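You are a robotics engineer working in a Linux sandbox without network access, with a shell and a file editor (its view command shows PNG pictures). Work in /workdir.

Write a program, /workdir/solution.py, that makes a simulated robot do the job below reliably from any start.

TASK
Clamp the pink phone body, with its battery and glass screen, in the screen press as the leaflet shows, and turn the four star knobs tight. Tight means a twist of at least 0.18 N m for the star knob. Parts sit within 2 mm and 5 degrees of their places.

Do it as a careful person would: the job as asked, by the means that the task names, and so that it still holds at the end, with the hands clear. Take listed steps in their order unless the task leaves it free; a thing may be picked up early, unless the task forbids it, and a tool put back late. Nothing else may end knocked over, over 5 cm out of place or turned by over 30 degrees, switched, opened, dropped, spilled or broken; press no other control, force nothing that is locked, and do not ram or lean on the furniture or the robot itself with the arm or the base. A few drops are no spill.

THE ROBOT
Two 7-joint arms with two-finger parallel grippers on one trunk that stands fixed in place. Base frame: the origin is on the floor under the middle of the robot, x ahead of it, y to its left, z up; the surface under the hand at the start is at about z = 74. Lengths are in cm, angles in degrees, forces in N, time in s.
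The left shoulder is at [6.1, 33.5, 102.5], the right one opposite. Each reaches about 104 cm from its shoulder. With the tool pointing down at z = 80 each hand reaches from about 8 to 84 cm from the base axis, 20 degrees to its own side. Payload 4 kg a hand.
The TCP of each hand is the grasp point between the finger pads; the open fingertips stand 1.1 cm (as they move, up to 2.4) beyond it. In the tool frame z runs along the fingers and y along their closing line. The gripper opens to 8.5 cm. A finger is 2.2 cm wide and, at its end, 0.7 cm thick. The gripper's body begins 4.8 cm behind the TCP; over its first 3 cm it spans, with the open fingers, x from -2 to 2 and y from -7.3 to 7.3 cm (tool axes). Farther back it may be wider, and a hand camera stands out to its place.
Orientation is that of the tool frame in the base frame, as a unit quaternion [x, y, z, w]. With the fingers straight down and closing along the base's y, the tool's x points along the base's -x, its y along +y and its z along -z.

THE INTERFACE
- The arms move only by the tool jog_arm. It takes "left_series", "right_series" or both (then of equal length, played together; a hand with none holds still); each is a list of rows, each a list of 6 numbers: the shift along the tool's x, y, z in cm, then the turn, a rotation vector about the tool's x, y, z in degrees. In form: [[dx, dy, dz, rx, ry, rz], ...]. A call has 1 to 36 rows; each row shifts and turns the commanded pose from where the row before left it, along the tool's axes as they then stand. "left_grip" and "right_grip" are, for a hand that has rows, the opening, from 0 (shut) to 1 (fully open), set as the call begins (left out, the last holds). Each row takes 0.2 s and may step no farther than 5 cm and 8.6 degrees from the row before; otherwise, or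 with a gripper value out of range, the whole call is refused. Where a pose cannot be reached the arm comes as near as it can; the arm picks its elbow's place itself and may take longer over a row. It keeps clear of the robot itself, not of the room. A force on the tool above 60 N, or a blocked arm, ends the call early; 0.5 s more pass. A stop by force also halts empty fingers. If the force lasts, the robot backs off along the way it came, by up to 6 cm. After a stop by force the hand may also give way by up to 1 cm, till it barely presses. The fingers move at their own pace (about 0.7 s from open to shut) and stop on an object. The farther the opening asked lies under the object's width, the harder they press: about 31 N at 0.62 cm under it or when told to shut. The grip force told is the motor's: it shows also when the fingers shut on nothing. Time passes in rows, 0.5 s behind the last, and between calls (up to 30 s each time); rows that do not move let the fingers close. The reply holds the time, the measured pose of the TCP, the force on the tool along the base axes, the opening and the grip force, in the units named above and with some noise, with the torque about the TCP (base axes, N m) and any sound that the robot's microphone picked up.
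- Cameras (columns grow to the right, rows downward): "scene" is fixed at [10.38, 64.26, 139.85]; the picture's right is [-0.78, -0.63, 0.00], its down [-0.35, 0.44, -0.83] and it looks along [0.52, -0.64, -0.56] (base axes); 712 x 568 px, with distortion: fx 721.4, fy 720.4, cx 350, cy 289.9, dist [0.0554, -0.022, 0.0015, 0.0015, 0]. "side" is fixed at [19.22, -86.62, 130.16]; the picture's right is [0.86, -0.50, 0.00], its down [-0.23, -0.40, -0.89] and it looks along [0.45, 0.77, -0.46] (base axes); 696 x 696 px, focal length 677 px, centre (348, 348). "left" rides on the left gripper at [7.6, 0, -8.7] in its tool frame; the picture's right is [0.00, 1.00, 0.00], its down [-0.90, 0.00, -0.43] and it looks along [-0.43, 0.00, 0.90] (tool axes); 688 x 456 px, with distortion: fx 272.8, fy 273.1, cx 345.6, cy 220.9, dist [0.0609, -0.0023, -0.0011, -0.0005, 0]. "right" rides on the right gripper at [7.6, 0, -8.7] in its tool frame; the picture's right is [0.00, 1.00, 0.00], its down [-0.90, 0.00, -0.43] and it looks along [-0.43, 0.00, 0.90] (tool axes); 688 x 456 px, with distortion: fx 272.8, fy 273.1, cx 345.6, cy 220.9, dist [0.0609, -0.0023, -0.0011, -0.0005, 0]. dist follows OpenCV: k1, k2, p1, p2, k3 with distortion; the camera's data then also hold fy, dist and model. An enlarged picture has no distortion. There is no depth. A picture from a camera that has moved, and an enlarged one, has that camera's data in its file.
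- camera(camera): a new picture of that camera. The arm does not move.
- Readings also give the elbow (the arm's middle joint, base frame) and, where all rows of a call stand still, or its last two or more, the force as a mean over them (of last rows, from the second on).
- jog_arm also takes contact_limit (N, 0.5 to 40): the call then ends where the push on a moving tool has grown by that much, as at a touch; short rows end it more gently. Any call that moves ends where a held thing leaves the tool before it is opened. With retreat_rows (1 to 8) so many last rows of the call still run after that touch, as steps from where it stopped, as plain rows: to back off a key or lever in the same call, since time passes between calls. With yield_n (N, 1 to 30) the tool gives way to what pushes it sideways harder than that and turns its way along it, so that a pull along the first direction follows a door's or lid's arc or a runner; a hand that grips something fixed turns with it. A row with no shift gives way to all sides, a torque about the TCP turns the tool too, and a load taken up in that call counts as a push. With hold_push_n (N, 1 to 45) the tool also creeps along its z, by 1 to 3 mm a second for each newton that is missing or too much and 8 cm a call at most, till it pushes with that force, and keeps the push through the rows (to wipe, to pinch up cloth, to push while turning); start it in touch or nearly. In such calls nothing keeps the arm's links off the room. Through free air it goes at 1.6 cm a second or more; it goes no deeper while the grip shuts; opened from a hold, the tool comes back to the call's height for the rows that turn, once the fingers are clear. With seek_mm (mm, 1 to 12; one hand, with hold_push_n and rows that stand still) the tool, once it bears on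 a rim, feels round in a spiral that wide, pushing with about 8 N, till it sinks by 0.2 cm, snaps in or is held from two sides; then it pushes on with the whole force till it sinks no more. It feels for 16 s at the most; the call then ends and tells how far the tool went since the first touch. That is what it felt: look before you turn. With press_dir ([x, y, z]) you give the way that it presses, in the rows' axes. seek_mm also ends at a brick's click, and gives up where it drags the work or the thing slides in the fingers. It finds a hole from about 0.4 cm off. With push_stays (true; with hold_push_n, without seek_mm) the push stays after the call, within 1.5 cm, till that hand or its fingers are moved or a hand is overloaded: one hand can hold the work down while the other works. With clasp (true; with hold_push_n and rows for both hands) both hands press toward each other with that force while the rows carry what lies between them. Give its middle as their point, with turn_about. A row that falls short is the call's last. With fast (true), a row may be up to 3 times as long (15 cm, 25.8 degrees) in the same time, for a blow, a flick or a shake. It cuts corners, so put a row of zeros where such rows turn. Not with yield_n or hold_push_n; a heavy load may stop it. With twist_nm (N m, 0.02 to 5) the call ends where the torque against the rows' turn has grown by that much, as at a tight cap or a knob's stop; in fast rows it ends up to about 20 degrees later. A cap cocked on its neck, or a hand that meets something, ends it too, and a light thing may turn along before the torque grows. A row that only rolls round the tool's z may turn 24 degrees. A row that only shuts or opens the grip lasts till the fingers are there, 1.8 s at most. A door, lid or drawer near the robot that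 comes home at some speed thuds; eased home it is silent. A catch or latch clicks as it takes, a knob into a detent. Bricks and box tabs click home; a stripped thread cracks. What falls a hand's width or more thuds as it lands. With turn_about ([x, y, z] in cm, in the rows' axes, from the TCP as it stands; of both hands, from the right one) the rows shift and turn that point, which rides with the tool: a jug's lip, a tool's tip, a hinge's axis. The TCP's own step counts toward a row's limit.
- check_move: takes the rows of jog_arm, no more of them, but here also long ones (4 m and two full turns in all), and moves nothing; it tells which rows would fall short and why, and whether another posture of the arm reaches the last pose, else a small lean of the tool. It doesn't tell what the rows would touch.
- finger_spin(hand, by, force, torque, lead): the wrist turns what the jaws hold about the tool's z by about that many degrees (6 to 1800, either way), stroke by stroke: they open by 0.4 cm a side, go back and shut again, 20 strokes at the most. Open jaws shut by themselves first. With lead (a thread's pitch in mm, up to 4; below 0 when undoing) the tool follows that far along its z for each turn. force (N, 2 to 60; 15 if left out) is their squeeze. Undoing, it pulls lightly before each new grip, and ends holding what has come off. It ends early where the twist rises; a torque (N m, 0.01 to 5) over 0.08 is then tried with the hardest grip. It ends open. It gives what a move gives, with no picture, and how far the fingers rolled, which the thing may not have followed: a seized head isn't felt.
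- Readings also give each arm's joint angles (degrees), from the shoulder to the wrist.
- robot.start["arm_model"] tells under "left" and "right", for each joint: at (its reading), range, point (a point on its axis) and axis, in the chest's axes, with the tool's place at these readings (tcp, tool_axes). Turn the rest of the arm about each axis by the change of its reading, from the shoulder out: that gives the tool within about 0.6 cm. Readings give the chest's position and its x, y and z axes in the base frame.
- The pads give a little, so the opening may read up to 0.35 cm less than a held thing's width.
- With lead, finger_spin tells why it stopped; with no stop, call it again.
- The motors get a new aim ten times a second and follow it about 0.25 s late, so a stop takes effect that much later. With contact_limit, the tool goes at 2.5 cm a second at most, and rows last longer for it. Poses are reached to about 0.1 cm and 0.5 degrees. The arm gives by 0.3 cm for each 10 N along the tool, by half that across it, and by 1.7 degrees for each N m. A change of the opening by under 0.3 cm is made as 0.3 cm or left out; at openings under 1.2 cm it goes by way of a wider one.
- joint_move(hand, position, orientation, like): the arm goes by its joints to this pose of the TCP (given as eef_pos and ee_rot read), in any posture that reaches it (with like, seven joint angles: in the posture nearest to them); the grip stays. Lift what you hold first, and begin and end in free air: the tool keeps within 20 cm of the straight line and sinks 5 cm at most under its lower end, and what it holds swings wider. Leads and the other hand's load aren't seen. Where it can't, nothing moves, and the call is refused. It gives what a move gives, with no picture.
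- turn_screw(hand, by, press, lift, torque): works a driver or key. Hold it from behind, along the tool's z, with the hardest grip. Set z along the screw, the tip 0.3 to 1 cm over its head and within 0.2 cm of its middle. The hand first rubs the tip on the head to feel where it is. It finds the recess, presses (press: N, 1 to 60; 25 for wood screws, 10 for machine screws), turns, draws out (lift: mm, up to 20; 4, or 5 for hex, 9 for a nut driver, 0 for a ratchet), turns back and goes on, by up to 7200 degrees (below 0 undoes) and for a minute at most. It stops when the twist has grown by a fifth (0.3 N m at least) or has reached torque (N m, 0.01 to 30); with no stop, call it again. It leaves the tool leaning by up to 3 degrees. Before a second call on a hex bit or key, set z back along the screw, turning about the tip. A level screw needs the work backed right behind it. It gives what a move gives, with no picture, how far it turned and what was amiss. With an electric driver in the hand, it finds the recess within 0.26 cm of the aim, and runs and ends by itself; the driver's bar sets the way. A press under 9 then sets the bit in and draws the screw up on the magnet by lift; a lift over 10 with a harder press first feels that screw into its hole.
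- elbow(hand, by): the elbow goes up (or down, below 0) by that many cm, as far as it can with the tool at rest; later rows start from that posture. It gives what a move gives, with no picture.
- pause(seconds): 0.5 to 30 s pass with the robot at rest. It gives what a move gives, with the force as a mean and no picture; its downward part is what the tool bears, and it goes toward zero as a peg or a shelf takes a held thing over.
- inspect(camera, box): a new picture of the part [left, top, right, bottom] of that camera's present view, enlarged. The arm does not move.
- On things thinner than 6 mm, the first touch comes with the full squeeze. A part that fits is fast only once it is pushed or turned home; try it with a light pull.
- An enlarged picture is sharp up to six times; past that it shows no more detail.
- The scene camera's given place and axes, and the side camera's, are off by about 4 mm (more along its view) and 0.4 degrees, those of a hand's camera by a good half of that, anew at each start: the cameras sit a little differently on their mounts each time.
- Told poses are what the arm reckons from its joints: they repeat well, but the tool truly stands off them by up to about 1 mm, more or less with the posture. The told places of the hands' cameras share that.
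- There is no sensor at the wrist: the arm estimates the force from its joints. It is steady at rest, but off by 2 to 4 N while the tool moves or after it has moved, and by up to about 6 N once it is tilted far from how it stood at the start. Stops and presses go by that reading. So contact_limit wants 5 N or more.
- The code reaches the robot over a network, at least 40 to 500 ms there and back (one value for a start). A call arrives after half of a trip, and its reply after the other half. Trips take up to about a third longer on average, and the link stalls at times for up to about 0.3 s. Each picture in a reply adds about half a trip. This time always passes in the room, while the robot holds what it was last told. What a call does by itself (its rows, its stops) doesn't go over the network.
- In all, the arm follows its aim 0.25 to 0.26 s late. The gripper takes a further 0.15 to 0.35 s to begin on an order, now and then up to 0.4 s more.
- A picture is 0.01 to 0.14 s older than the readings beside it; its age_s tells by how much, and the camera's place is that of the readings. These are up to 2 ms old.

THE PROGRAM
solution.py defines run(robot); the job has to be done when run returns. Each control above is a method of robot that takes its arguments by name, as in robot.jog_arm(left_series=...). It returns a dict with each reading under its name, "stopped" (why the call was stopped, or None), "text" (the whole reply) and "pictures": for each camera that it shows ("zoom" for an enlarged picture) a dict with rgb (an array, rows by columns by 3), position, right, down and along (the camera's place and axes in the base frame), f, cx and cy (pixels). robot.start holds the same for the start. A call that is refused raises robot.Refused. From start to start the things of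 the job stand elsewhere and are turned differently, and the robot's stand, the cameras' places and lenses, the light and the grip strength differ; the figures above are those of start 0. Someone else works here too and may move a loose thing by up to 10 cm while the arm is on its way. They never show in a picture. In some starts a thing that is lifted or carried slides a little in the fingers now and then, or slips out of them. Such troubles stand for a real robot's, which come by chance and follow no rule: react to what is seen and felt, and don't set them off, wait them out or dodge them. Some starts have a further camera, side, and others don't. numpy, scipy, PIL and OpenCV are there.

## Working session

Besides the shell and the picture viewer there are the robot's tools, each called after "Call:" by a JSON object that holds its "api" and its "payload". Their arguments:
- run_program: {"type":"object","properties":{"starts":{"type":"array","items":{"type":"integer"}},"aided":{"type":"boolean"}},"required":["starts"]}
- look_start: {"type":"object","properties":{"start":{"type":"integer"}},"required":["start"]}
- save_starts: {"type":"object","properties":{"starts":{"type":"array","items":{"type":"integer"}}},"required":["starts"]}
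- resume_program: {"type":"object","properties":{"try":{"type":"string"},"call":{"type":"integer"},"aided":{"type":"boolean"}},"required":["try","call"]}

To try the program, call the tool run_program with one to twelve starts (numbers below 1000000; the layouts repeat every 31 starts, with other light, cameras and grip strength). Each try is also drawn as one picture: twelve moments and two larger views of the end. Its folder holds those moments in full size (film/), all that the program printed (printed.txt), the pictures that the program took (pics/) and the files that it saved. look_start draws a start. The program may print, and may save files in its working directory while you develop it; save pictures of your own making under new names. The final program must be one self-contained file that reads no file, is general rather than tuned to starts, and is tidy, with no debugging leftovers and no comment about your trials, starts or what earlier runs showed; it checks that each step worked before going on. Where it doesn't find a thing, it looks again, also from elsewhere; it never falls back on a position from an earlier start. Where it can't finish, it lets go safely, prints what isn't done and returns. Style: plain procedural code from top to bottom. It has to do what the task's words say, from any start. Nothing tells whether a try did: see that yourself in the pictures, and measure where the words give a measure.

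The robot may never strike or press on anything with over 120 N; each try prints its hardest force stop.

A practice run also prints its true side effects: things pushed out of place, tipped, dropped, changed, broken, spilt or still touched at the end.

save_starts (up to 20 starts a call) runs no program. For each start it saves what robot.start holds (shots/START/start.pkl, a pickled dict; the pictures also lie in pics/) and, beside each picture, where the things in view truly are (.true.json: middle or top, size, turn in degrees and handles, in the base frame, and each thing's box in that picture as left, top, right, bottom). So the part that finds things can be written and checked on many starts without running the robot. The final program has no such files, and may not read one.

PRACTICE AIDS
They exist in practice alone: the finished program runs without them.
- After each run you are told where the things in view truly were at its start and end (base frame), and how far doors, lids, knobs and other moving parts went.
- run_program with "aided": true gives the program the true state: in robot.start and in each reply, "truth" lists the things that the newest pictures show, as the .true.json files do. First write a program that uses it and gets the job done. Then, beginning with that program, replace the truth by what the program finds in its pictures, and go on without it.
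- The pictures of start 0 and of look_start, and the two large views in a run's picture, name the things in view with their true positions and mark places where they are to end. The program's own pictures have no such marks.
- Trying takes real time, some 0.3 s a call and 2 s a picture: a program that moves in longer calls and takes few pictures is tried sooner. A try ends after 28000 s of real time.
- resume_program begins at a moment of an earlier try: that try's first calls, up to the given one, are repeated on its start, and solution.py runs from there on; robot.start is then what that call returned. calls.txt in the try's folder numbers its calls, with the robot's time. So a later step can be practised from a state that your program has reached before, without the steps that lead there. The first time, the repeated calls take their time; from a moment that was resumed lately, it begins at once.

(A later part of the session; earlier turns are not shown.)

```bash
cd /workdir && cat src/h_handle.py src/i_act.py src/y_begin.py dev/x3.py dev/x4.py dev/debug.py dev/build.py dev/core.py
```

```text
# ---------------------------------------------------------------- choosing a grip

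def grip_pose(kind, yaw, lean, along=0.0, skew=0.0):
    """The tool's pose in the part's frame: jaws level, leaning about their closing line."""
    spec = KINDS[kind]
    leaning = DOWN @ turn(y=lean)
    pad = apply(leaning, box_points(-1.1, 1.1, 0, 0, tip(spec["width"]) - 3.7, tip(spec["width"]), 0.1))
    tips = spec["tips"] if kind not in ("guide", "knob") else np.interp(abs(lean), (10, 45), (spec["tips"], 0.3))
    rise = tips - pad[:, 2].min()
    bearing_part = pad[(pad[:, 2] + rise >= spec["side"][0]) & (pad[:, 2] + rise <= spec["side"][1])]
    return turn(z=yaw) @ shift(along) @ turn(z=skew) @ shift(-bearing_part[:, 0].mean(), 0, rise) @ leaning


@lru_cache(maxsize=None)
def grips(kind):
    """The ways to hold a part. A rough one only serves to fetch it nearer."""
    width, found = KINDS[kind]["width"], []
    ways = {"guide": [(yaw, 0.3 if yaw < 180 else -0.3, 0) for yaw in (0, 90, 180, 270)],
            "knob": [(yaw, 0, 0) for yaw in range(0, 360, 60)],
            "bar": [(yaw, x, skew) for yaw in (0, 180) for x in (0, -3, 3) for skew in (0, -25, 25, -50, 50)],
            "plate": [(yaw, x, skew) for yaw in (0, 180) for x in (0, -3, 3) for skew in (0, -20, 20)]}
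    for yaw, along, skew in ways.get(kind, [(0, 0, 0), (180, 0, 0)]):
        span = (width + 2.2 * np.sin(np.radians(abs(skew)))) / np.cos(np.radians(skew))
        for lean in (0, 5, -5, 10, -10, 20, -20, 30, -30, 40, -40, 50, -50):
            found.append({"pose": grip_pose(kind, yaw, lean, along, skew), "held": grip_pose(kind, yaw, lean, along),
                          "lean": lean, "yaw": yaw, "span": span,
                          "effort": 0.3 * abs(lean) + 0.6 * abs(skew) + 4 * abs(along),
                          "rough": bool(skew or abs(along) > 1 or abs(lean) > 30)})
    return sorted(found, key=lambda grasp: grasp["effort"])


def can_hold(job, hand, pose, width, boxes, rise=2.0):
    return (reachable(job, hand, pose) and reachable(job, hand, shift(z=rise) @ pose)
            and room(job, hand, pose, width, boxes) >= 0)


def strain(job, hand, pose):
    stretch, _, _, roll = posture(job, hand, pose)
    return 0.03 * abs(roll) + 3 * max(stretch - 71, 0)


def free_seats(job, kind):
    return [seat for seat in SEATS[kind] if not any(k == kind and apart(s, seat) < 1 for k, s in job["placed"])]


def sweep(job, hand, seat, lean):
    """The widest clockwise stroke round a knob's seat: its first and last yaw there."""
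    grasp, at = grip_pose("knob", 0, lean), job["press"][hand] @ shift(*seat[:3, 3])
    boxes = furniture(job, hand) + [obstacle(job["press"][hand] @ other, *part_box("knob")[:5], 2.7)
                                    for other in SEATS["knob"] if apart(other, seat) > 1]
    middle = bearing(at[:3, 3] - job["shoulder"][hand]) + 180 - yaw_of(at)
    best, first = (0.0, 0.0), None
    for yaw in middle + np.arange(153, -154, -9):
        if not can_hold(job, hand, at @ turn(z=yaw) @ grasp, KNOB_OPEN, boxes):
            first = None
            continue
        first = yaw if first is None else first
        best = max(best, (first, yaw), key=lambda arc: arc[0] - arc[1])
    return best


def seatings(job, kind):
    """The ways to put a part in place, by hand and grip: the effort, and the seat."""
    spec, found = KINDS[kind], {}
    for hand in HANDS:
        boxes, press = obstacles(job, hand), job["press"][hand] @ shift(z=0.45 if kind == "battery" else 0.15)
        for seat in free_seats(job, kind):
            arcs = {lean: sweep(job, hand, seat, lean) for lean in (0, 10, 20, 30)} if kind == "knob" else {}
            for k, grasp in enumerate(grips(kind)):
                choices = [found.get((hand, k), (np.inf, None))]
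                if kind == "knob":
                    first, last = arcs.get(grasp["lean"], (0, 0))
                    if first - last > 70:
                        choices.append(((306 - first + last) / 2, seat @ turn(z=first - grasp["yaw"])))
                elif not grasp["rough"]:
                    choices += [(abs(grasp["lean"]) + strain(job, hand, press @ way @ grasp["held"]), way)
                                for way in turned(seat, range(0, 360, spec["period"]))
                                if can_hold(job, hand, press @ way @ grasp["held"], spec["width"] + LET_GO, boxes,
                                            spec["entry"] + HOVER - seat[2, 3])]
                if choices[-1][1] is not None:
                    found[hand, k] = min(choices, key=lambda choice: choice[0])
    return found


def takings(job, part):
    """The ways to take a loose part, by hand and grip: the effort, and how wide to open."""
    found = {}
    for hand in HANDS:
        boxes = obstacles(job, hand, part)
        for k, grasp in enumerate(grips(part["kind"])):
            pose = part["pose"] @ grasp["pose"]
            if grasp["rough"] and len(found) > 12:
                continue
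            for spare, effort in ((1.4, 0), (0.7, 15)):
                if can_hold(job, hand, pose, min(grasp["span"] + spare + 0.3, FULL_WIDTH), boxes):
                    found[hand, k] = effort + grasp["effort"] + strain(job, hand, pose), grasp["span"] + spare
                    break
    return found


def free_spots(job, hand, kind, part=None):
    """Places on the bench with room for a part and for the fingers round it."""
    press = job["press"][hand]
    spots = apply(press, grid(28, 4) + (6, 0, 0))
    spots = spots[(spots[:, 0] > press[0, 3] - 25) & (spots[:, 0] < press[0, 3] + 6)]
    clear = distances(spots + (0, 0, 0.5), obstacles(job, hand, part))
    return spots[clear > min(KINDS[kind]["size"][0] / 2 + 3, clear.max() - 1)]


def plan(job, part, seated):
    """The easiest way on for a part: straight to a seat, or to a spot where it can be taken anew."""
    kind, taken = part["kind"], takings(job, part)
    plans = [{"effort": taken[way][0] + seated[way][0], "way": way, "seat": seated[way][1]}
             for way in taken if way in seated]
    if taken and seated and not any(p["effort"] < REGRIP for p in plans):
        firsts = sorted(taken, key=lambda way: taken[way][0])[:4]
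        seconds = sorted(seated, key=lambda way: seated[way][0])[:6]
        boxes, all_grips = obstacles(job, firsts[0][0], part), grips(kind)
        detours = []
        for spot in free_spots(job, firsts[0][0], kind, part):
            for pose in turned(shift(*spot), range(0, 360, 30)):
                first, second = ([(ways[hand, k][0] + strain(job, hand, pose @ all_grips[k]["held"]), (hand, k))
                                  for hand, k in best if reachable(job, hand, pose @ all_grips[k]["held"], 1.5)]
                                 for ways, best in ((taken, firsts), (seated, seconds)))
                if first and second:
                    carry = 0.1 * (apart(pose, part["pose"]) + apart(pose, job["press"]["left"]))
                    detours.append((min(first)[0] + min(second)[0] + carry, min(first)[1], min(second)[1], pose))
        for effort, first, second, pose in sorted(detours, key=lambda detour: detour[0]):
            if all(can_hold(job, hand, pose @ all_grips[k]["held"], KINDS[kind]["width"] + 2, boxes)
                   for hand, k in (first, second)):
                plans.append({"effort": effort + REGRIP, "way": first, "spot": pose})
                break
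    if not plans:
        return None
    best = min(plans, key=lambda p: p["effort"])
    hand, k = best["way"]
    return dict(best, part=part, hand=hand, grasp=grips(kind)[k], width=taken[hand, k][1])


# ---------------------------------------------------------------- taking and placing

def forget(job, part):
    job["loose"] = [other for other in job["loose"] if other is not part]


def rise(job, hand, by, width=None):
    move(job, hand, drawn_in(job, hand, shift(z=by) @ job["aim"][hand]), width, step=1.5)


def check_load(job):
    """See how the held part lies in the fingers now. Gives its pose on the bench."""
    load = job["load"]
    hand, kind = load["hand"], load["kind"]
    shape = SHAPES[kind]
    if kind == "foam":
        shape = moved(shape, np.diag([1, opening(job, hand) / KINDS[kind]["width"], 1, 1]))
    shot = look(job, hand, around(kind, tool(job, hand) @ load["pose"], 0.6))
    pose = shot["tool"] @ load["pose"]
    freedom = (0.2, 0.2, 0.1, 1.5, 1.5, 2)
    fit = refine([shot], shape, pose, freedom, 0.25)
    if fit["share"] < 0.8 or fit["weakest"] < 0.55:
        pad = shot["tool"] @ shift(z=tip(opening(job, hand)))
        poses = [pad @ turn(y=a) @ inv(pad) @ pose @ shift(z=z) for a in range(-24, 25, 4) for z in (0, -0.4)]
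        poses += turned(pose, range(-28, 29, 4))
        fit = max(fit, search(shot, shape, poses, 1.2, freedom), key=lambda f: f["share"] + f["weakest"])
    show("held " + kind, shot, fit)
    note("  held", kind, gap(pose, fit["pose"]), fit["share"], fit["weakest"], tone_share(shot, kind, fit["pose"]), opening(job, hand))
    if fit["share"] > 0.5:
        load["pose"] = inv(shot["tool"]) @ fit["pose"]
    elif kind == "foam":
        raise Slipped
    return tool(job, hand) @ load["pose"]


def carrying(job, pose):
    """The tool's pose that brings the held part to this pose."""
    return pose @ inv(job["load"]["pose"])


def pick(job, choice):
    """Take the part as planned. Gives False if it has to be planned anew."""
    hand, part, grasp = choice["hand"], choice["part"], choice["grasp"]
    kind, spec = part["kind"], KINDS[part["kind"]]
    take_turn(job, hand)
    travel(job, hand, drawn_in(job, hand, shift(z=spec["size"][2] + 3.5) @ part["pose"] @ grasp["pose"]), FULL_WIDTH)
    pose = sight(job, hand, kind, part["pose"], 0.9, (-8, 0, 8))
    if pose is None:
        forget(job, part)
        survey(job, [kind], part["pose"][:3, 3])
        return False
    part["pose"], goal = pose, pose @ grasp["pose"]
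    if room(job, hand, goal, choice["width"], obstacles(job, hand, part)) < -0.1 and pose[2, 3] > job["press"][hand][2, 3]:
        return False
    move(job, hand, shift(z=spec["size"][2] + 0.5) @ goal, choice["width"], step=0.6)
    move(job, hand, goal, step=0.4, contact_limit=8)
    if tool(job, hand)[2, 3] > goal[2, 3] + 0.3:
        note("BLOCKED", gap(goal, tool(job, hand)), force(job, hand))
        rise(job, hand, 6)
        job["loose"] = []
        survey(job, KINDS, pose[:3, 3])
        return False
    settle(job, hand, goal, 0.07 if spec["size"][2] < 0.8 else 0.12)
    grip(job, hand, spec["width"] - (0.45 if kind == "foam" else 0.9))
    width = opening(job, hand)
    note("  gripped", width, job["now"][hand + "_finger_force"], gap(goal, tool(job, hand)))
    if not spec["width"] - 0.5 < width < grasp["span"] + 0.35:
        grip(job, hand, choice["width"])
        rise(job, hand, 6)
        return False
    job["load"] = {"hand": hand, "kind": kind, "least": spec["width"] - 0.6,
                   "pose": inv(tool(job, hand)) @ goal @ inv(grasp["held"])}
    forget(job, part)
    rise(job, hand, 2)
    check_load(job)
    return True


def let_go(job, hand, by=LET_GO):
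    job["load"] = None
    grip(job, hand, opening(job, hand) + by)
    rise(job, hand, 6)


def set_down(job, pose):
    hand, kind = job["load"]["hand"], job["load"]["kind"]
    travel(job, hand, carrying(job, shift(z=2) @ pose))
    check_load(job)
    move(job, hand, carrying(job, shift(z=0.6) @ pose), step=1.0)
    move(job, hand, carrying(job, shift(z=-0.1) @ pose), step=0.15, contact_limit=6)
    job["loose"].append({"kind": kind, "pose": level(tool(job, hand) @ job["load"]["pose"], pose[2, 3])})
    let_go(job, hand, 1.4)


def check_press(job, hand, kind):
    """Measure from here what a part of this kind fits into. Gives the press's pose to match."""
    press, load = job["press"][hand], job["load"]
    shot = look(job, hand, around("press", press, 0))
    cover = apply(press, assembly(job)["triangle"][len(assembly(job, ["guide"])["triangle"]):])
    shape = assembly(job, ["guide"])
    if kind == "battery":
        shape, cover = moved(SHAPES["body"], SEATS["body"][0]), apply(press, shape["triangle"])
    if load:
        cover = np.concatenate([cover, apply(shot["tool"] @ load["pose"], SHAPES[load["kind"]]["triangle"])])
    freedom = (0.1, 0.1, 0.05, 0.1, 0.1, 0.3)
    fit = refine([shot], shape, press, freedom, 0.2, cover)
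    if fit["weakest"] < 0.45:
        fit = max(fit, search(shot, shape, turned(press, (-3, 0, 3)), 1.5, freedom, cover), key=lambda f: f["share"])
    show("press", shot, fit)
    note("  press", gap(press, fit["pose"]), fit["share"], fit["weakest"], fit["length"])
    return fit["pose"] if fit["share"] > 0.45 else press


def height_over(kind, seat, pose):
    """How far the highest corner of a part's foot stands over its seat."""
    x, y, _ = KINDS[kind]["size"]
    return float(apply(inv(seat) @ pose, ring(oblong(x / 2, y / 2), 0))[:, 2].max())


def line_up(job, seat, offset):
    """Bring the held part just over the mouth of its seat. Gives the seat's pose on the bench."""
    hand, kind = job["load"]["hand"], job["load"]["kind"]
    depth = KINDS[kind]["entry"] - seat[2, 3]
    above = job["press"][hand] @ seat @ shift(z=depth + HOVER)
    for _ in range(3):
        travel(job, hand, drawn_in(job, hand, carrying(job, above)))
        off = gap(above, check_load(job))
        if norm(off[:3]) < 0.5 and norm(off[3:]) < 3:
            break
    target = check_press(job, hand, kind) @ shift(*offset) @ seat
    settle(job, hand, carrying(job, target @ shift(z=depth + 0.2)))
    note("  hover", gap(target, tool(job, hand) @ job["load"]["pose"]), force(job, hand))
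    return target


def insert(job, seat):
    """Lower the held part into its seat and push it home; where it catches, try a little to the side."""
    hand, kind = job["load"]["hand"], job["load"]["kind"]
    spec = KINDS[kind]
    depth = spec["entry"] - seat[2, 3]
    for offset in spec["play"] * np.array([(0, 0), (0, 0), (1, 0), (-1, 0), (0, 1), (0, -1), *CORNERS]):
        target = line_up(job, seat, offset)
        move(job, hand, carrying(job, target @ shift(z=max(depth - 0.5, 0))), step=0.1, contact_limit=6)
        note("  entered", gap(target, tool(job, hand) @ job["load"]["pose"]), depth, force(job, hand))
        if kind in ("battery", "knob"):
            return target
        if height_over(kind, target, check_load(job)) < depth - 0.2:
            for push in spec["pushes"]:
                move(job, hand, carrying(job, target @ shift(z=-0.03 * push * (kind != "foam"))), step=0.15,
                     contact_limit=push)
                note("  pushed", push, gap(target, tool(job, hand) @ job["load"]["pose"]), force(job, hand))
                if height_over(kind, target, check_load(job)) < 0.22:
                    return target
        note("RETRY", kind)
        rise(job, hand, 1.5)
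    raise GiveUp("the %s does not go into its place" % spec["name"])


def check_seated(job, hand, kind, seat):
    """Look at a part that has been let go. Gives its pose in the press."""
    press = check_press(job, hand, kind)
    shot = look(job, hand, around(kind, press @ seat, 0.7))
    shape = SHAPES[kind]
    if kind == "battery":
        shape = subset(shape, shape["marked"])
    cover = apply(press, assembly(job, set(KINDS) - {kind})["triangle"])
    fit = refine([shot], shape, press @ seat, (0.2, 0.2, 0.1, 1, 1, 3), 0.25, cover)
    show("placed " + kind, shot, fit)
    note("PLACED", kind, gap(press @ seat, fit["pose"]), fit["share"], fit["weakest"], tone_share(shot, kind, fit["pose"], cover))
    return inv(press) @ fit["pose"]


def fit_part(job, kind):
    """Fetch one part of this kind and put it in its place."""
    for _ in range(12):
        survey(job, [kind])
        seated = seatings(job, kind)
        plans = [p for p in (plan(job, part, seated) for part in job["loose"] if part["kind"] == kind) if p]
        if not plans:
            break
        choice = min(plans, key=lambda p: p["effort"])
        note("PLAN", kind, choice["hand"], choice["grasp"]["yaw"], choice["grasp"]["lean"], choice["width"], choice["part"]["pose"][:3, 3], "spot" in choice)
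        hand = choice["hand"]
        try:
            if not pick(job, choice):
                continue
            if "spot" in choice:
                set_down(job, choice["spot"])
                continue
            target = insert(job, choice["seat"])
            if kind == "knob":
                return start_knob(job, hand, choice, target)
        except Slipped:
            note("SLIPPED", kind, tool(job, hand)[:3, 3])
            job["load"] = None
            rise(job, hand, 6)
            survey(job, [kind], tool(job, hand)[:3, 3] * (1, 1, 0) + (0, 0, BENCH))
            continue
        let_go(job, hand)
        job["placed"].append((kind, choice["seat"]))
        check_seated(job, hand, kind, choice["seat"])
        return
    raise GiveUp("the %s could not be fetched" % KINDS[kind]["name"])


def begin(robot):
    job = {"robot": robot, "now": robot.start, "press": {}, "leaflet": None, "placed": [], "loose": [],
           "racks": [], "views": [], "load": None, "aim": {}, "shoulder": {}, "lens": {}, "mount": {},
           "correction": {}}
    chest = shift(*robot.start["chest position"])
    chest[:3, :3] = np.array(robot.start["chest axes"], float).T
    for hand in HANDS:
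        shot = make_shot(call(job, "camera", camera=hand)["pictures"][hand])
        job["aim"][hand] = tool(job, hand)
        job["shoulder"][hand] = apply(chest, [6.0, 33.0 if hand == "left" else -33.0, 0])
        job["lens"][hand] = {key: shot[key] for key in ("f", "centre", "dist", "size")}
        job["mount"][hand] = inv(tool(job, hand)) @ shot["told"]
        job["correction"][hand] = np.eye(4)
    return job


def save(job): _pk.dump({k:v for k,v in job.items() if k not in('robot','now')},open('job.pkl','wb'))
def run(robot):
    job=begin(robot)
    find_press(job)
    for h in HANDS: calibrate(job,h)
    find_leaflet(job)
    survey(job,KINDS)
    note('MISSING',{k:missing(job,k) for k in KINDS if missing(job,k)})
    try:
        for kind in list(KINDS)[:-1]:
            for _ in SEATS[kind]: fit_part(job,kind)
    except GiveUp as e: note('GIVEUP',e)
    save(job)
    finish()
def run(robot):
    job=begin(robot);R=[]
    for hand,p,yaw,lean in(('right',(62,-3,86),90,0),('right',(60,0,86),200,0),('right',(70,0,86),200,20)):
        park(job,'left')
        P=shift(*p)@turn(z=yaw)@DOWN@turn(y=lean)
        travel(job,hand,shift(-5,-9,3)@P);travel(job,hand,shift(z=1.5)@P)
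        a=job['aim'][hand]
        for dx in (0,0,.02,.04,.06,0):
            row=[]
            for z in (0,-.5,-.9,-1.3,-1.5,-1.7,-2.1):
                g=shift(dx,dx,z)@a;move(job,hand,g,step=.2 if z else 1);job['aim'][hand]=g
                row.append(tool(job,hand)[:3,3]-g[:3,3])
            print(dx,' | '.join(' '.join('%3d'%round(100*v) for v in r) for r in np.array(row).T))
        print()

# ======== development only
import pickle as _pk, time as _tm, os as _os
np.set_printoptions(precision=2,suppress=True,linewidth=220)
_D={'n':0,'k':0,'log':[],'t':_tm.time(),'clock':0}
def note(*a):
    line=' '.join(['[%d %.0fs]'%(_D['n'],_D['clock'])]+[str(round(float(x),2) if isinstance(x,(float,np.floating)) else x) for x in a])
    open('log.txt','a').write(line+'\n')
    if isinstance(a[0],str) and a[0].isupper() and a[0] not in('PLAN','PLACED'): _D['log'].append(line[:90])
def finish():
    print('; '.join(_D['log'])[-600:],'cpu %.0f real %.0f'%(_tm.process_time(),_tm.time()-_D['t']))
def show(tag,shot,*fits):
    img=np.clip(shot['rgb'][:,:,::-1]*1.2,0,255).astype(np.uint8).copy()
    for fit in fits:
        for m in fit['matches']:
            if m['shot']['rgb'] is not shot['rgb']: continue
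            px=project(m['shot'],apply(fit['pose'],m['point']))[0];a=agreement(m,fit['pose'],.09)
            for p,w in zip(px,a): cv2.circle(img,(int(p[0]*16),int(p[1]*16)),16,(0,255,0) if w>.5 else (255,0,255),-1,cv2.LINE_AA,4)
    cv2.putText(img,'%d %s %s'%(_D['n'],tag,' '.join('%.2f'%f['share'] for f in fits)),(5,20),0,.7,(0,255,255),2)
    _D['k']+=1
    cv2.imwrite('dbg_%04d_%s.jpg'%(_D['n'],tag.replace(' ','_')),img)
_call=call
def call(job,control,**arguments):
    r=_call(job,control,**arguments);_D['n']+=1;_D['clock']=r.get('clock',_D['clock'])
    extra=[l for l in r['text'].split('\n') if not l.startswith(('left_','right_','chest','clock','left joints','right joints'))] if control not in('inspect','camera') else []
    if extra: note('   <%s>'%control,' | '.join(extra)[:300])
    return r
import glob,sys,re
src=''.join(open(f).read() for f in sorted(glob.glob('/workdir/src/[a-z]_*.py')))
if len(sys.argv)>1 and sys.argv[1]=='final':
    src=''.join(l for l in src.splitlines(True) if not re.match(r'\s*(note|show)\(',l))
    src=src.rstrip()+'\n'
else:
    src+=open('/workdir/dev/debug.py').read()+''.join(open(f).read() for f in sys.argv[1:])
compile(src,'s','exec')
open('/workdir/solution.py','w').write(src)
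import glob,pickle,sys,time,json,os
sys.path.insert(0,'/workdir/dev')
from mont import mont
for _f in sorted(glob.glob('/workdir/src/[a-y]_*.py')): exec(compile(open(_f).read(),_f,'exec'))
np.set_printoptions(precision=3,suppress=True,linewidth=200)
def draw(fit,k=0,img=None,shot=None):
    if not fit['matches']: return np.clip(shot['rgb'][:,:,::-1]*1.2,0,255).astype(np.uint8).copy() if img is None else img
    m=fit['matches'][k]
    if img is None: img=np.clip(m['shot']['rgb'][:,:,::-1]*1.2,0,255).astype(np.uint8).copy()
    px=project(m['shot'],apply(fit['pose'],m['point']))[0];a=agreement(m,fit['pose'],.09)
    for p,w in zip(px,a): cv2.circle(img,(int(p[0]*16),int(p[1]*16)),16,(0,255,0) if w>.5 else (0,0,255),-1,cv2.LINE_AA,4)
    return img
def tool_of(r,h):
    T=np.eye(4);T[:3,:3]=Rotation.from_quat(r[h+'_ee_rot']).as_matrix();T[:3,3]=r[h+'_eef_pos'];return T
def note(*a): print('  ',*[round(float(x),3) if isinstance(x,(float,np.floating)) else x for x in a])
def show(*a): pass
def load_shot(run,n,job,hand=None,width=8.5):
    calls=[int(l.split()[0]) for l in open(f'/workdir/runs/{run}/calls.txt') if l.split()[-1] in('camera','inspect')]
    fs=sorted((f for f in glob.glob(f'/workdir/runs/{run}/pics/*.json') if '/000_' not in f and 'true' not in f),key=lambda f:int(os.path.basename(f).split('_')[0]))
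    f=fs[calls.index(n)];p=json.load(open(f));p['rgb']=cv2.imread(f[:-4]+'png')[:,:,::-1]
    hand=hand or f.split('_')[-1][:-5]
    sh=make_shot(p,job['correction'][hand]);sh['tool']=sh['told']@inv(job['mount'][hand]);sh['cover']=hand_cover(width,sh['tool']);return sh
def load_job(run): return pickle.load(open(f'/workdir/runs/{run}/job.pkl','rb'))
```

View /workdir/start0/pics/000_scene.png

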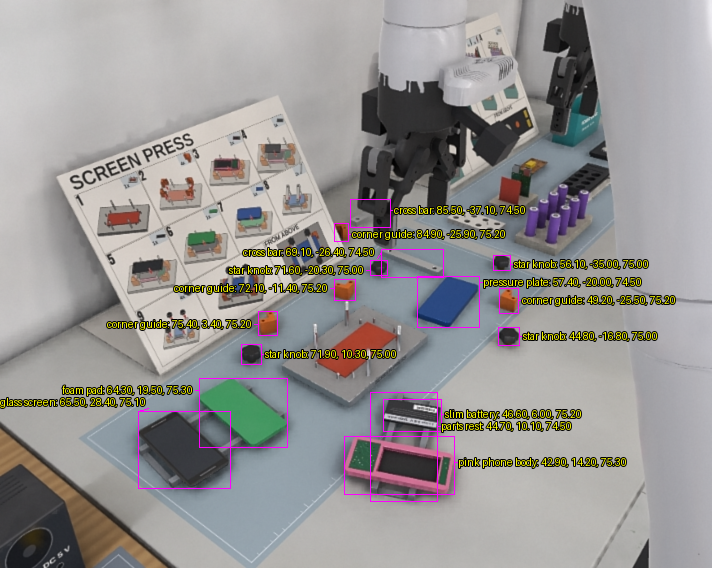

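```bash
cd /workdir && cat runs/010_start0/printed.txt; ls runs/009_start0 | head -30; sed -n 1,140p runs/009_start0/log.txt | cut -c1-200
```

```text
0  -1   2   2   1   5   0   1 |  -3  -1  -1  -2   0  -4  -2 |  -3  -3 -10 -11  -4 -10  -8
0   0   6   5   6   2   7   1 |  -5   0  -3  -3  -2  -2  -5 |  -3  -9 -12  -6  -7 -10  -5
0.02   4   4   4   5   5   2   2 |  -5   1   0   1   1  -2  -2 |  -3 -11  -2  -8  -5 -11  -7
0.04   8   3   1   1   4   4   1 |   0  -4  -2  -2  -2   1  -6 |   4  -6  -9 -14  -4 -10 -12
0.06   8   8   1   7   6   6   9 |   1   2  -2   1   2   4   4 |   0  -9  -6  -8  -5  -7  -4
0   3   4   5   5   0   1   2 |   5   5   6   7   3   2   3 |  -3 -13  -7 -11  -8  -9 -11

0  -2   7   3   2   3   4   6 |  -4   2  -2  -3  -3  -2   1 |  -2  -3   5   0   1   0   4
0   8   6   8   8   7   8   2 |   0  -1   3   1   2   2  -5 |   4  -5   1   3   2   2  -2
0.02   5   5  10  11   8   9   6 |  -6  -1  -2   1   1   3  -5 |   7  -2  -2   2   1   4   1
0.04   5   7   6   6   6   6   6 |  -6  -4  -6  -3  -5  -3  -3 |   1  -3  -2  -1  -3  -3  -5
0.06   5   5   8   7   7   8  13 |  -5  -4  -1  -2  -1   1   1 |   7  -1   0  -1  -2  -2  -6
0   5  10   8   2   4   8   6 |   2  -6   1  -1  -2  -3   0 |   4  -5   2  -4  -3  -4  -6

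0   3   4   3   6   4   4   5 |  -2   1   2  -3   0   1   3 |  -3  -1  -8  -4  -6  -9 -10
0   6   6   4   6   5   5   3 |  -4  -1   0   1   2   1  -5 |   7  -6  -7  -9  -7 -11  -2
0.02   5   7  -1   0   2   1   4 |   1   4  -6  -5  -4  -3  -2 |   2  -2 -10  -6  -8 -10  -5
0.04   0   4   5   6   7   4   7 |  -9  -8  -6  -7  -9  -8  -6 | -10 -11  -9  -7 -10  -9 -13
0.06   9   7   5  -5   2   1   2 | -11  -4  -4  -6  -7  -8  -5 |  -8  -6  -8 -17 -12 -15 -13
0  -5   2  -6  -3   0  -1   3 |  -8  -1  -3  -5  -2  -3  -6 | -14 -15 -11 -12 -15 -16 -14

calls.txt
dbg_0040_scan.jpg
dbg_0041_sight_body.jpg
dbg_0042_sight_foam.jpg
dbg_0043_sight_guide.jpg
dbg_0044_sight_glass.jpg
dbg_0045_sight_knob.jpg
dbg_0048_scan.jpg
dbg_0049_sight_plate.jpg
dbg_0050_sight_guide.jpg
dbg_0051_sight_guide.jpg
dbg_0052_sight_knob.jpg
dbg_0053_sight_knob.jpg
dbg_0054_sight_knob.jpg
dbg_0055_sight_bar.jpg
dbg_0057_scan.jpg
dbg_0058_sight_guide.jpg
dbg_0059_sight_bar.jpg
dbg_0061_scan.jpg
dbg_0062_sight_battery.jpg
dbg_0064_sight_guide.jpg
dbg_0073_held_guide.jpg
dbg_0075_held_guide.jpg
dbg_0076_press.jpg
dbg_0083_held_guide.jpg
dbg_0085_held_guide.jpg
dbg_0088_press.jpg
dbg_0089_placed_guide.jpg
dbg_0091_sight_guide.jpg
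dbg_0098_held_guide.jpg
[21 25s] calibrated left [ 0.    0.21 -0.2   0.01 -0.04  0.04] [ 0.06 60.5  73.91 -0.11  0.11 -0.09] [0.79 0.73 0.83 0.73 0.81 0.68]
[37 49s] calibrated right [-0.11  0.02 -0.19 -0.   -0.02  0.05] [ 0.11 60.56 73.91 -0.25 -0.12 -0.02] [0.76 0.92 0.83 0.92 0.81 0.91]
[37 49s] leaflet [-0.05 19.15  0.11  0.    0.    0.35] 0.85 88.61
[41 60s]   sight body [42.89 14.15 74.94] [ 0.02  0.02  0.01  0.   -0.04  0.05] 0.85 0.7 58.25 1.0
[42 60s]   sight foam [64.28 19.45 74.87] [-0.01 -0.04  0.    0.   -0.   -0.03] 0.85 0.82 35.97 1.0
[43 60s]   sight guide [75.46  3.3  73.9 ] [ 0.02 -0.03 -0.01 -0.01  0.03  0.13] 0.9 0.89 19.18 1.0
[44 60s]   sight glass [65.58 28.45 74.73] [-0.01 -0.03  0.01  0.08  0.09  0.08] 0.9 0.86 44.95 1.0
[45 60s]   sight knob [71.92 10.18 73.91] [ 0.05 -0.01  0.    0.    0.   60.06] 0.72 0.73 13.94 1.0
[49 74s]   sight plate [ 57.5  -20.1   73.91] [ 0.03  0.02  0.02 -0.   -0.01  0.02] 0.93 0.93 37.05 1.0
[50 74s]   sight guide [ 49.27 -25.57  73.91] [ 0.    0.05 -0.    0.02 -0.    0.5 ] 0.92 0.93 18.27 1.0
[51 74s]   sight guide [ 72.17 -11.42  73.9 ] [-0.02 -0.02 -0.01 -0.04  0.01 -1.74] 0.89 0.85 15.94 1.0
[52 74s]   sight knob [ 44.88 -16.84  73.92] [-0.04  0.02  0.01 -0.   -0.    1.05] 0.69 0.68 12.96 1.0
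[53 74s]   sight knob [ 56.11 -35.1   73.92] [-0.02  0.02  0.   -0.   -0.   57.8 ] 0.73 0.63 12.96 1.0
[54 74s]   sight knob [ 71.74 -20.36  73.9 ] [ 0.02  0.01  0.    0.    0.01 61.02] 0.8 0.76 11.14 1.0
[55 74s]   sight bar [ 69.14 -26.55  73.9 ] [ 0.02  0.01 -0.02 -0.08 -0.05 -0.03] 0.76 0.49 35.83 1.0
[58 83s]   sight guide [ 84.99 -25.95  73.91] [-0.01  0.02 -0.01  0.03 -0.   -0.45] 0.93 0.93 20.2 1.0
[59 83s]   sight bar [ 85.51 -37.28  73.91] [ 0.04 -0.01  0.03 -0.01  0.04 -0.11] 0.92 0.6 47.43 1.0
[62 90s]   sight battery [46.7   5.96 74.93] [ 0.04  0.06 -0.06 -0.01  0.03 -0.15] 0.91 0.89 46.09 0.71
[62 90s] MISSING {}
[62 90s] PLAN guide right 180 0 4.0 [ 49.27 -25.52  73.91] False
[64 95s]   sight guide [ 49.27 -25.52  73.91] [-0.03 -0.02 -0.01 -0.01  0.01 -0.26] 0.96 0.91 19.62 1.0
[71 105s]   gripped 2.58 26.9 [-0.03 -0.01 -0.03 -0.11 -0.12 -0.21]
[73 106s]   held guide [-0.04 -0.02 -0.04 -0.39  0.49  0.46] 0.93 0.82 1.0 2.58
[75 110s]   held guide [-0.03  0.   -0.04 -0.26 -0.16  0.24] 0.83 0.81 1.0 2.58
[76 110s]   press [ 0.02  0.    0.01  0.27 -0.02  0.  ] 0.91 0.89 94.1
[81 115s]   hover [ 0.   -0.11  1.19  0.06 -0.11 -0.07] [1.3 0.4 0.8]
[82 118s]   entered [-0.04 -0.    0.5   0.18 -0.11  0.05] 0.9 [1.3 1.8 1.9]
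[83 118s]   held guide [ 0.01 -0.01  0.01 -0.19  0.01  0.13] 0.82 0.82 1.0 2.58
[84 120s]   pushed 16 [-0.03 -0.02 -0.05  0.11  0.12  0.18] [-3.1  0.3  6.4]
[85 120s]   held guide [-0.03 -0.   -0.02  0.07  0.32 -0.13] 0.8 0.8 1.0 2.58
[88 124s]   press [ 0.02 -0.01  0.02  0.17  0.01 -0.04] 0.89 0.87 127.97
[89 124s] PLACED guide [ 0.02 -0.02 -0.03 -0.36 -0.   -0.34] 0.86 0.81 1.0
[89 124s] PLAN guide right 90 0 4.0 [ 72.19 -11.43  73.89] False
[91 129s]   sight guide [ 72.19 -11.43  73.89] [-0.03  0.13 -0.    0.01  0.   -0.09] 0.95 0.92 18.27 1.0
[96 137s]   gripped 2.58 24.9 [-0.01 -0.01 -0.    0.14 -0.21 -0.05]
[98 138s]   held guide [-0.01  0.   -0.03  0.64  0.4   0.14] 0.95 0.84 1.0 2.58
[100 142s]   held guide [ 0.   -0.    0.01  0.1   0.1  -0.13] 0.95 0.85 1.0 2.58
[101 142s]   press [-0.01  0.02  0.03  0.13 -0.05 -0.02] 0.9 0.88 132.83
[106 148s]   hover [-0.   -0.    1.15 -0.04  0.12 -0.23] [ 3.1 -0.9  2.1]
[107 150s]   entered [ 0.04  0.04  0.38  0.07  0.12 -0.12] 0.9 [-1.1  0.9  1.7]
[108 150s]   held guide [ 0.03 -0.    0.    0.06 -0.57 -0.35] 0.91 0.8 1.0 2.58
[109 152s]   pushed 16 [ 0.03  0.04 -0.04  0.01 -0.34  0.11] [-1.8 -1.8  6.9]
[110 152s]   held guide [ 0.   -0.1   0.07 -1.33 -0.17 -0.34] 0.84 0.8 1.0 2.58
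[113 156s]   press [ 0.01 -0.02 -0.    0.1  -0.08 -0.06] 0.87 0.85 170.05
[114 156s] PLACED guide [ 0.05 -0.12  0.04 -1.29 -0.35 -0.1 ] 0.9 0.83 1.0
[114 156s] PLAN guide right 90 20 4.0 [75.46  3.33 73.89] False
[116 162s]   sight guide [75.46  3.33 73.89] [-0.02  0.02 -0.   -0.01 -0.    0.37] 0.96 0.95 18.27 1.0
[120 170s]   gripped 2.58 26.2 [ 0.03 -0.04  0.02  0.06  0.21 -0.11]
[122 171s]   held guide [ 0.02 -0.02 -0.05 -0.16  0.46 -0.54] 0.97 0.94 1.0 2.58
[124 174s]   held guide [ 0.01 -0.01  0.01 -0.05 -0.22  0.01] 0.98 0.96 1.0 2.58
[125 174s]   press [-0.04 -0.01  0.02  0.05  0.05 -0.05] 0.81 0.72 135.16
[126 176s]   hover [-0.    0.01  1.12  0.21 -0.08  0.1 ] [-0.1 -1.4  2.8]
[127 178s]   entered [ 0.01  0.03  0.41  0.21 -0.24  0.13] 0.9 [-1.1 -1.3  2. ]
[128 178s]   held guide [ 0.    0.   -0.   -0.   -0.08 -0.08] 0.96 0.96 1.0 2.58
[129 180s]   pushed 16 [-0.03 -0.   -0.1  -0.19  0.27  0.1 ] [-1.1 -1.3 11.2]
[130 180s]   held guide [ 0.01 -0.04 -0.03 -1.44 -0.4   0.3 ] 0.85 0.82 1.0 2.58
[133 184s]   press [-0.03 -0.01  0.01  0.03 -0.03 -0.05] 0.8 0.72 184.87
[134 184s] PLACED guide [-0.01  0.   -0.01 -0.17  0.16  0.24] 0.89 0.76 1.0
[134 184s] PLAN guide right 180 -20 4.0 [ 85.01 -25.95  73.89] False
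[136 194s]   sight guide [ 85.01 -25.95  73.89] [ 0.04 -0.03 -0.02  0.01  0.02  0.03] 0.93 0.86 18.27 1.0
[140 201s]   gripped 2.58 30.2 [-0.1  -0.04 -0.05  0.07  0.12  0.33]
[142 202s]   held guide [-0.1   0.03 -0.01  0.15 -0.1  -0.13] 0.94 0.91 1.0 2.58
[144 206s]   held guide [-0.01 -0.01  0.   -0.34  0.09  0.45] 0.84 0.83 1.0 2.58
[145 206s]   press [ 0.01 -0.   -0.02  0.12  0.03 -0.15] 0.77 0.74 92.81
[150 212s]   hover [ 0.01  0.08  1.01 -0.2  -0.18  0.29] [ 0.7 -1.8  3.4]
[151 214s]   entered [-0.07 -0.01  0.37 -0.2  -0.18  0.29] 0.9 [ 1.9 -1.1  2.1]
[152 214s]   held guide [ 0.01 -0.    0.01  0.06 -0.07  0.04] 0.84 0.84 0.99 2.58
[153 216s]   pushed 16 [-0.07  0.03 -0.02 -0.14 -0.09  0.33] [-1.3 -2.2  9.9]
[154 216s]   held guide [-0.04 -0.   -0.02 -0.14  0.19  0.  ] 0.82 0.81 0.99 2.58
[157 220s]   press [ 0.    0.01 -0.02 -0.14  0.07  0.08] 0.74 0.73 146.12
[158 220s] PLACED guide [-0.01  0.02 -0.01  0.02  0.8   0.04] 0.9 0.82 1.0
[158 220s] PLAN body left 180 0 7.2 [42.9  14.17 74.95] False
[161 229s]   sight body [42.9  14.17 74.95] [-0.03 -0.   -0.02 -0.   -0.04 -0.08] 0.93 0.89 62.57 0.96
[168 238s]   gripped 5.81 24.4 [ 0.02  0.06  0.09  0.14 -0.09  0.13]
[170 239s]   held body [ 0.02 -0.07  0.03  0.08  0.02 -0.14] 0.92 0.91 0.88 5.81
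[172 244s]   held body [-0.01 -0.   -0.48 -0.04  1.67 -0.01] 0.84 0.76 0.89 5.81
[174 246s]   held body [-0.    0.   -0.01  0.11  0.04 -0.01] 0.83 0.74 0.9 5.81
[175 246s]   press [-0.01 -0.02 -0.01 -0.14 -0.01  0.02] 0.73 0.68 105.19
[176 248s]   hover [ 0.03  0.    2.44  0.27 -0.08 -0.11] [-0.8  1.4 -0.6]
[177 250s]   entered [ 0.04 -0.01  1.72  0.27 -0.08 -0.11] 2.25 [-0.8  0.9 -1.4]
[178 250s]   held body [-0.01  0.   -0.01  0.   -0.05  0.01] 0.8 0.57 0.89 5.81
[179 254s]    <jog_arm> stopped in row 13 (left hand): the force on the tool changed by as much as was asked; the commanded pose now lies on the row's line, as far along as the tool got
[179 254s]   pushed 6 [ 0.08  0.    0.1   0.27 -0.13 -0.1 ] [-0.7  1.  -0.3]
[180 254s]   held body [-0.   -0.    0.   -0.01  0.12  0.01] 0.72 0.47 0.9 5.81
[183 258s]   press [ 0.03 -0.03  0.04 -0.07  0.09 -0.02] 0.75 0.72 138.17
[184 258s] PLACED body [ 0.04  0.02  0.03  0.25 -0.12 -0.11] 0.81 0.63 0.98
[184 258s] PLAN battery left 180 0 5.4 [46.7   6.04 74.87] False
[186 263s]   sight battery [46.7   6.04 74.87] [-0.14 -0.08  0.    0.    0.02 -0.19] 0.89 0.79 46.09 0.71
[191 270s]   gripped 3.99 24.5 [-0.04  0.   -0.   -0.02  0.11  0.05]
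[193 272s]   held battery [ 0.01 -0.02  0.04  0.06  0.25  0.03] 0.93 0.9 0.66 3.99
[195 277s]   held battery [-0.19  0.01 -0.06 -0.04 -2.45 -0.18] 0.8 0.73 0.53 3.99
[196 277s]   press [ 0.09 -0.01  0.05  0.   -0.01 -0.12] 0.84 0.65 34.54
[201 282s]   hover [ 0.05 -0.05  0.6   0.23  0.16 -0.05] [-0.4  0.2 -1.3]
[202 284s]    <jog_arm> stopped in row 7 (left hand): the force on the tool changed by as much as was asked; the commanded pose now lies on the row's line, as far along as the tool got
[202 284s]   entered [ 0.06  0.    0.45  0.15 -0.24 -0.05] 0.4 [-0.2  0.  -0.8]
[205 288s]   press [ 0.08  0.01  0.03  0.01 -0.   -0.12] 0.77 0.65 59.08
[206 288s] PLACED battery [ 0.21 -0.01 -0.02 -0.45 -1.98  0.38] 0.85 0.85 0.48
[206 288s] PLAN glass left 0 0 7.2 [65.6  28.48 74.74] False
[208 293s]   sight glass [65.6  28.48 74.74] [ 0.12  0.11  0.1   0.01 -0.1  -0.02] 0.86 0.81 44.95 0.93
[212 299s]   gripped 5.81 24.5 [ 0.01  0.02 -0.03  0.11 -0.01  0.08]
[214 301s]   held glass [-0.01  0.03 -0.01  0.08 -0.46 -0.17] 0.95 0.94 0.86 5.81
[216 305s]   held glass [-0.   -0.01  0.02  0.26  0.11  0.22] 0.89 0.83 0.83 5.81
[217 305s]   press [-0.   -0.03  0.   -0.08  0.03 -0.01] 0.75 0.67 103.06
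[222 310s]   hover [ 0.   -0.02  1.67  0.01  0.2  -0.09] [-1.3 -0.2 -1.1]
[223 313s]   entered [-0.    0.    0.94  0.26 -0.04 -0.09] 1.55 [-0.7 -0.5 -1.2]
[224 313s]   held glass [-0.01  0.    0.01  0.17  0.1  -0.03] 0.84 0.78 0.83 5.81
[225 315s]    <jog_arm> stopped in row 8 (left hand): the force on the tool changed by as much as was asked; the commanded pose now lies on the row's line, as far along as the tool got
[225 315s]   pushed 6 [-0.04 -0.1   0.42  0.1   0.22 -0.2 ] [-1.2  0.7  1.4]
[226 315s]   held glass [ 0.01 -0.   -0.    0.38  0.14  0.09] 0.79 0.63 0.8 5.81
[227 318s]   pushed 8 [-0.05 -0.04  0.34 -0.    0.2  -0.03] [-0.5  1.   6.4]
[228 318s]   held glass [ 0.   -0.    0.01  0.29  1.23 -0.03] 0.79 0.71 0.76 5.81
[228 318s] RETRY glass
[231 320s]   held glass [ 0.    0.    0.   -0.69  0.08 -0.06] 0.89 0.83 0.82 5.81
[232 320s]   press [-0.01 -0.02  0.01 -0.01  0.04  0.04] 0.75 0.6 103.01
[237 326s]   hover [ 0.02 -0.    1.77 -0.1  -0.02  0.25] [ 0.  -0.1 -1.3]
[238 328s]   entered [ 0.   -0.04  1.02  0.06 -0.02  0.33] 1.55 [-0.3  0.3 -1.6]
[239 328s]   held glass [-0.04  0.    0.04  0.01  0.01 -0.14] 0.83 0.82 0.83 5.81
[240 331s]    <jog_arm> stopped in row 8 (left hand): the force on the tool changed by as much as was asked; the commanded pose now lies on the row's line, as far along as the tool got
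[240 331s]   pushed 6 [-0.04 -0.05  0.47  0.08 -0.01  0.11] [-0.1  0.8  0.1]
[241 331s]   held glass [ 0.03 -0.01 -0.02  0.87  0.06  0.11] 0.78 0.65 0.8 5.81
[242 333s]   pushed 8 [-0.05 -0.07  0.34  0.21  0.3   0.13] [-2.5  1.2  6.3]
[243 333s]   held glass [0.01 0.01 0.01 0.17 1.24 0.06] 0.77 0.66 0.75 5.81
[243 333s] RETRY glass
[246 336s]   held glass [ 0.    0.01  0.   -0.8   0.17 -0.09] 0.88 0.81 0.82 5.81
[247 336s]   press [-0.   -0.03  0.01  0.01  0.02  0.08] 0.72 0.6 102.23
[252 342s]   hover [-0.05 -0.01  1.8  -0.07  0.23 -0.24] [-0.8  0.6 -2.1]
[253 344s]   entered [-0.01 -0.07  1.26 -0.07  0.55 -0.24] 1.55 [-0.8  2.   3.8]
[254 344s]   held glass [-0.01  0.01  0.01 -0.13  0.18 -0.  ] 0.8 0.77 0.82 5.81
[254 344s] RETRY glass
[257 347s]   held glass [ 0.01 -0.01 -0.01  0.11  0.36 -0.04] 0.89 0.85 0.82 5.81
[258 347s]   press [ 0.01 -0.01  0.01 -0.    0.09  0.01] 0.76 0.67 102.65
[263 353s]   hover [0.04 0.01 1.81 0.06 0.19 0.13] [-1.2  0.3 -2.1]
[264 355s]   entered [ 0.05 -0.03  1.11  0.06  0.19  0.13] 1.55 [ 0.4  0.6 -1.6]
[265 355s]   held glass [-0.05 -0.    0.05  0.4   0.16 -0.08] 0.82 0.78 0.82 5.81
[266 358s]    <jog_arm> stopped in row 8 (left hand): the force on the tool changed by as much as was asked; the commanded pose now lies on the row's line, as far along as the tool got
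[266 358s]   pushed 6 [ 0.06 -0.07  0.48  0.13  0.18  0.04] [0.  1.3 0.7]
[267 358s]   held glass [ 0.04  0.01 -0.04  0.08 -0.14  0.17] 0.81 0.69 0.78 5.81
[268 360s]   pushed 8 [-0.   -0.09  0.35  0.13  0.45  0.21] [-0.3  2.   7. ]
[269 360s]   held glass [ 0.01  0.01  0.01 -0.21  0.78  0.01] 0.79 0.61 0.75 5.81
[269 360s] RETRY glass
```

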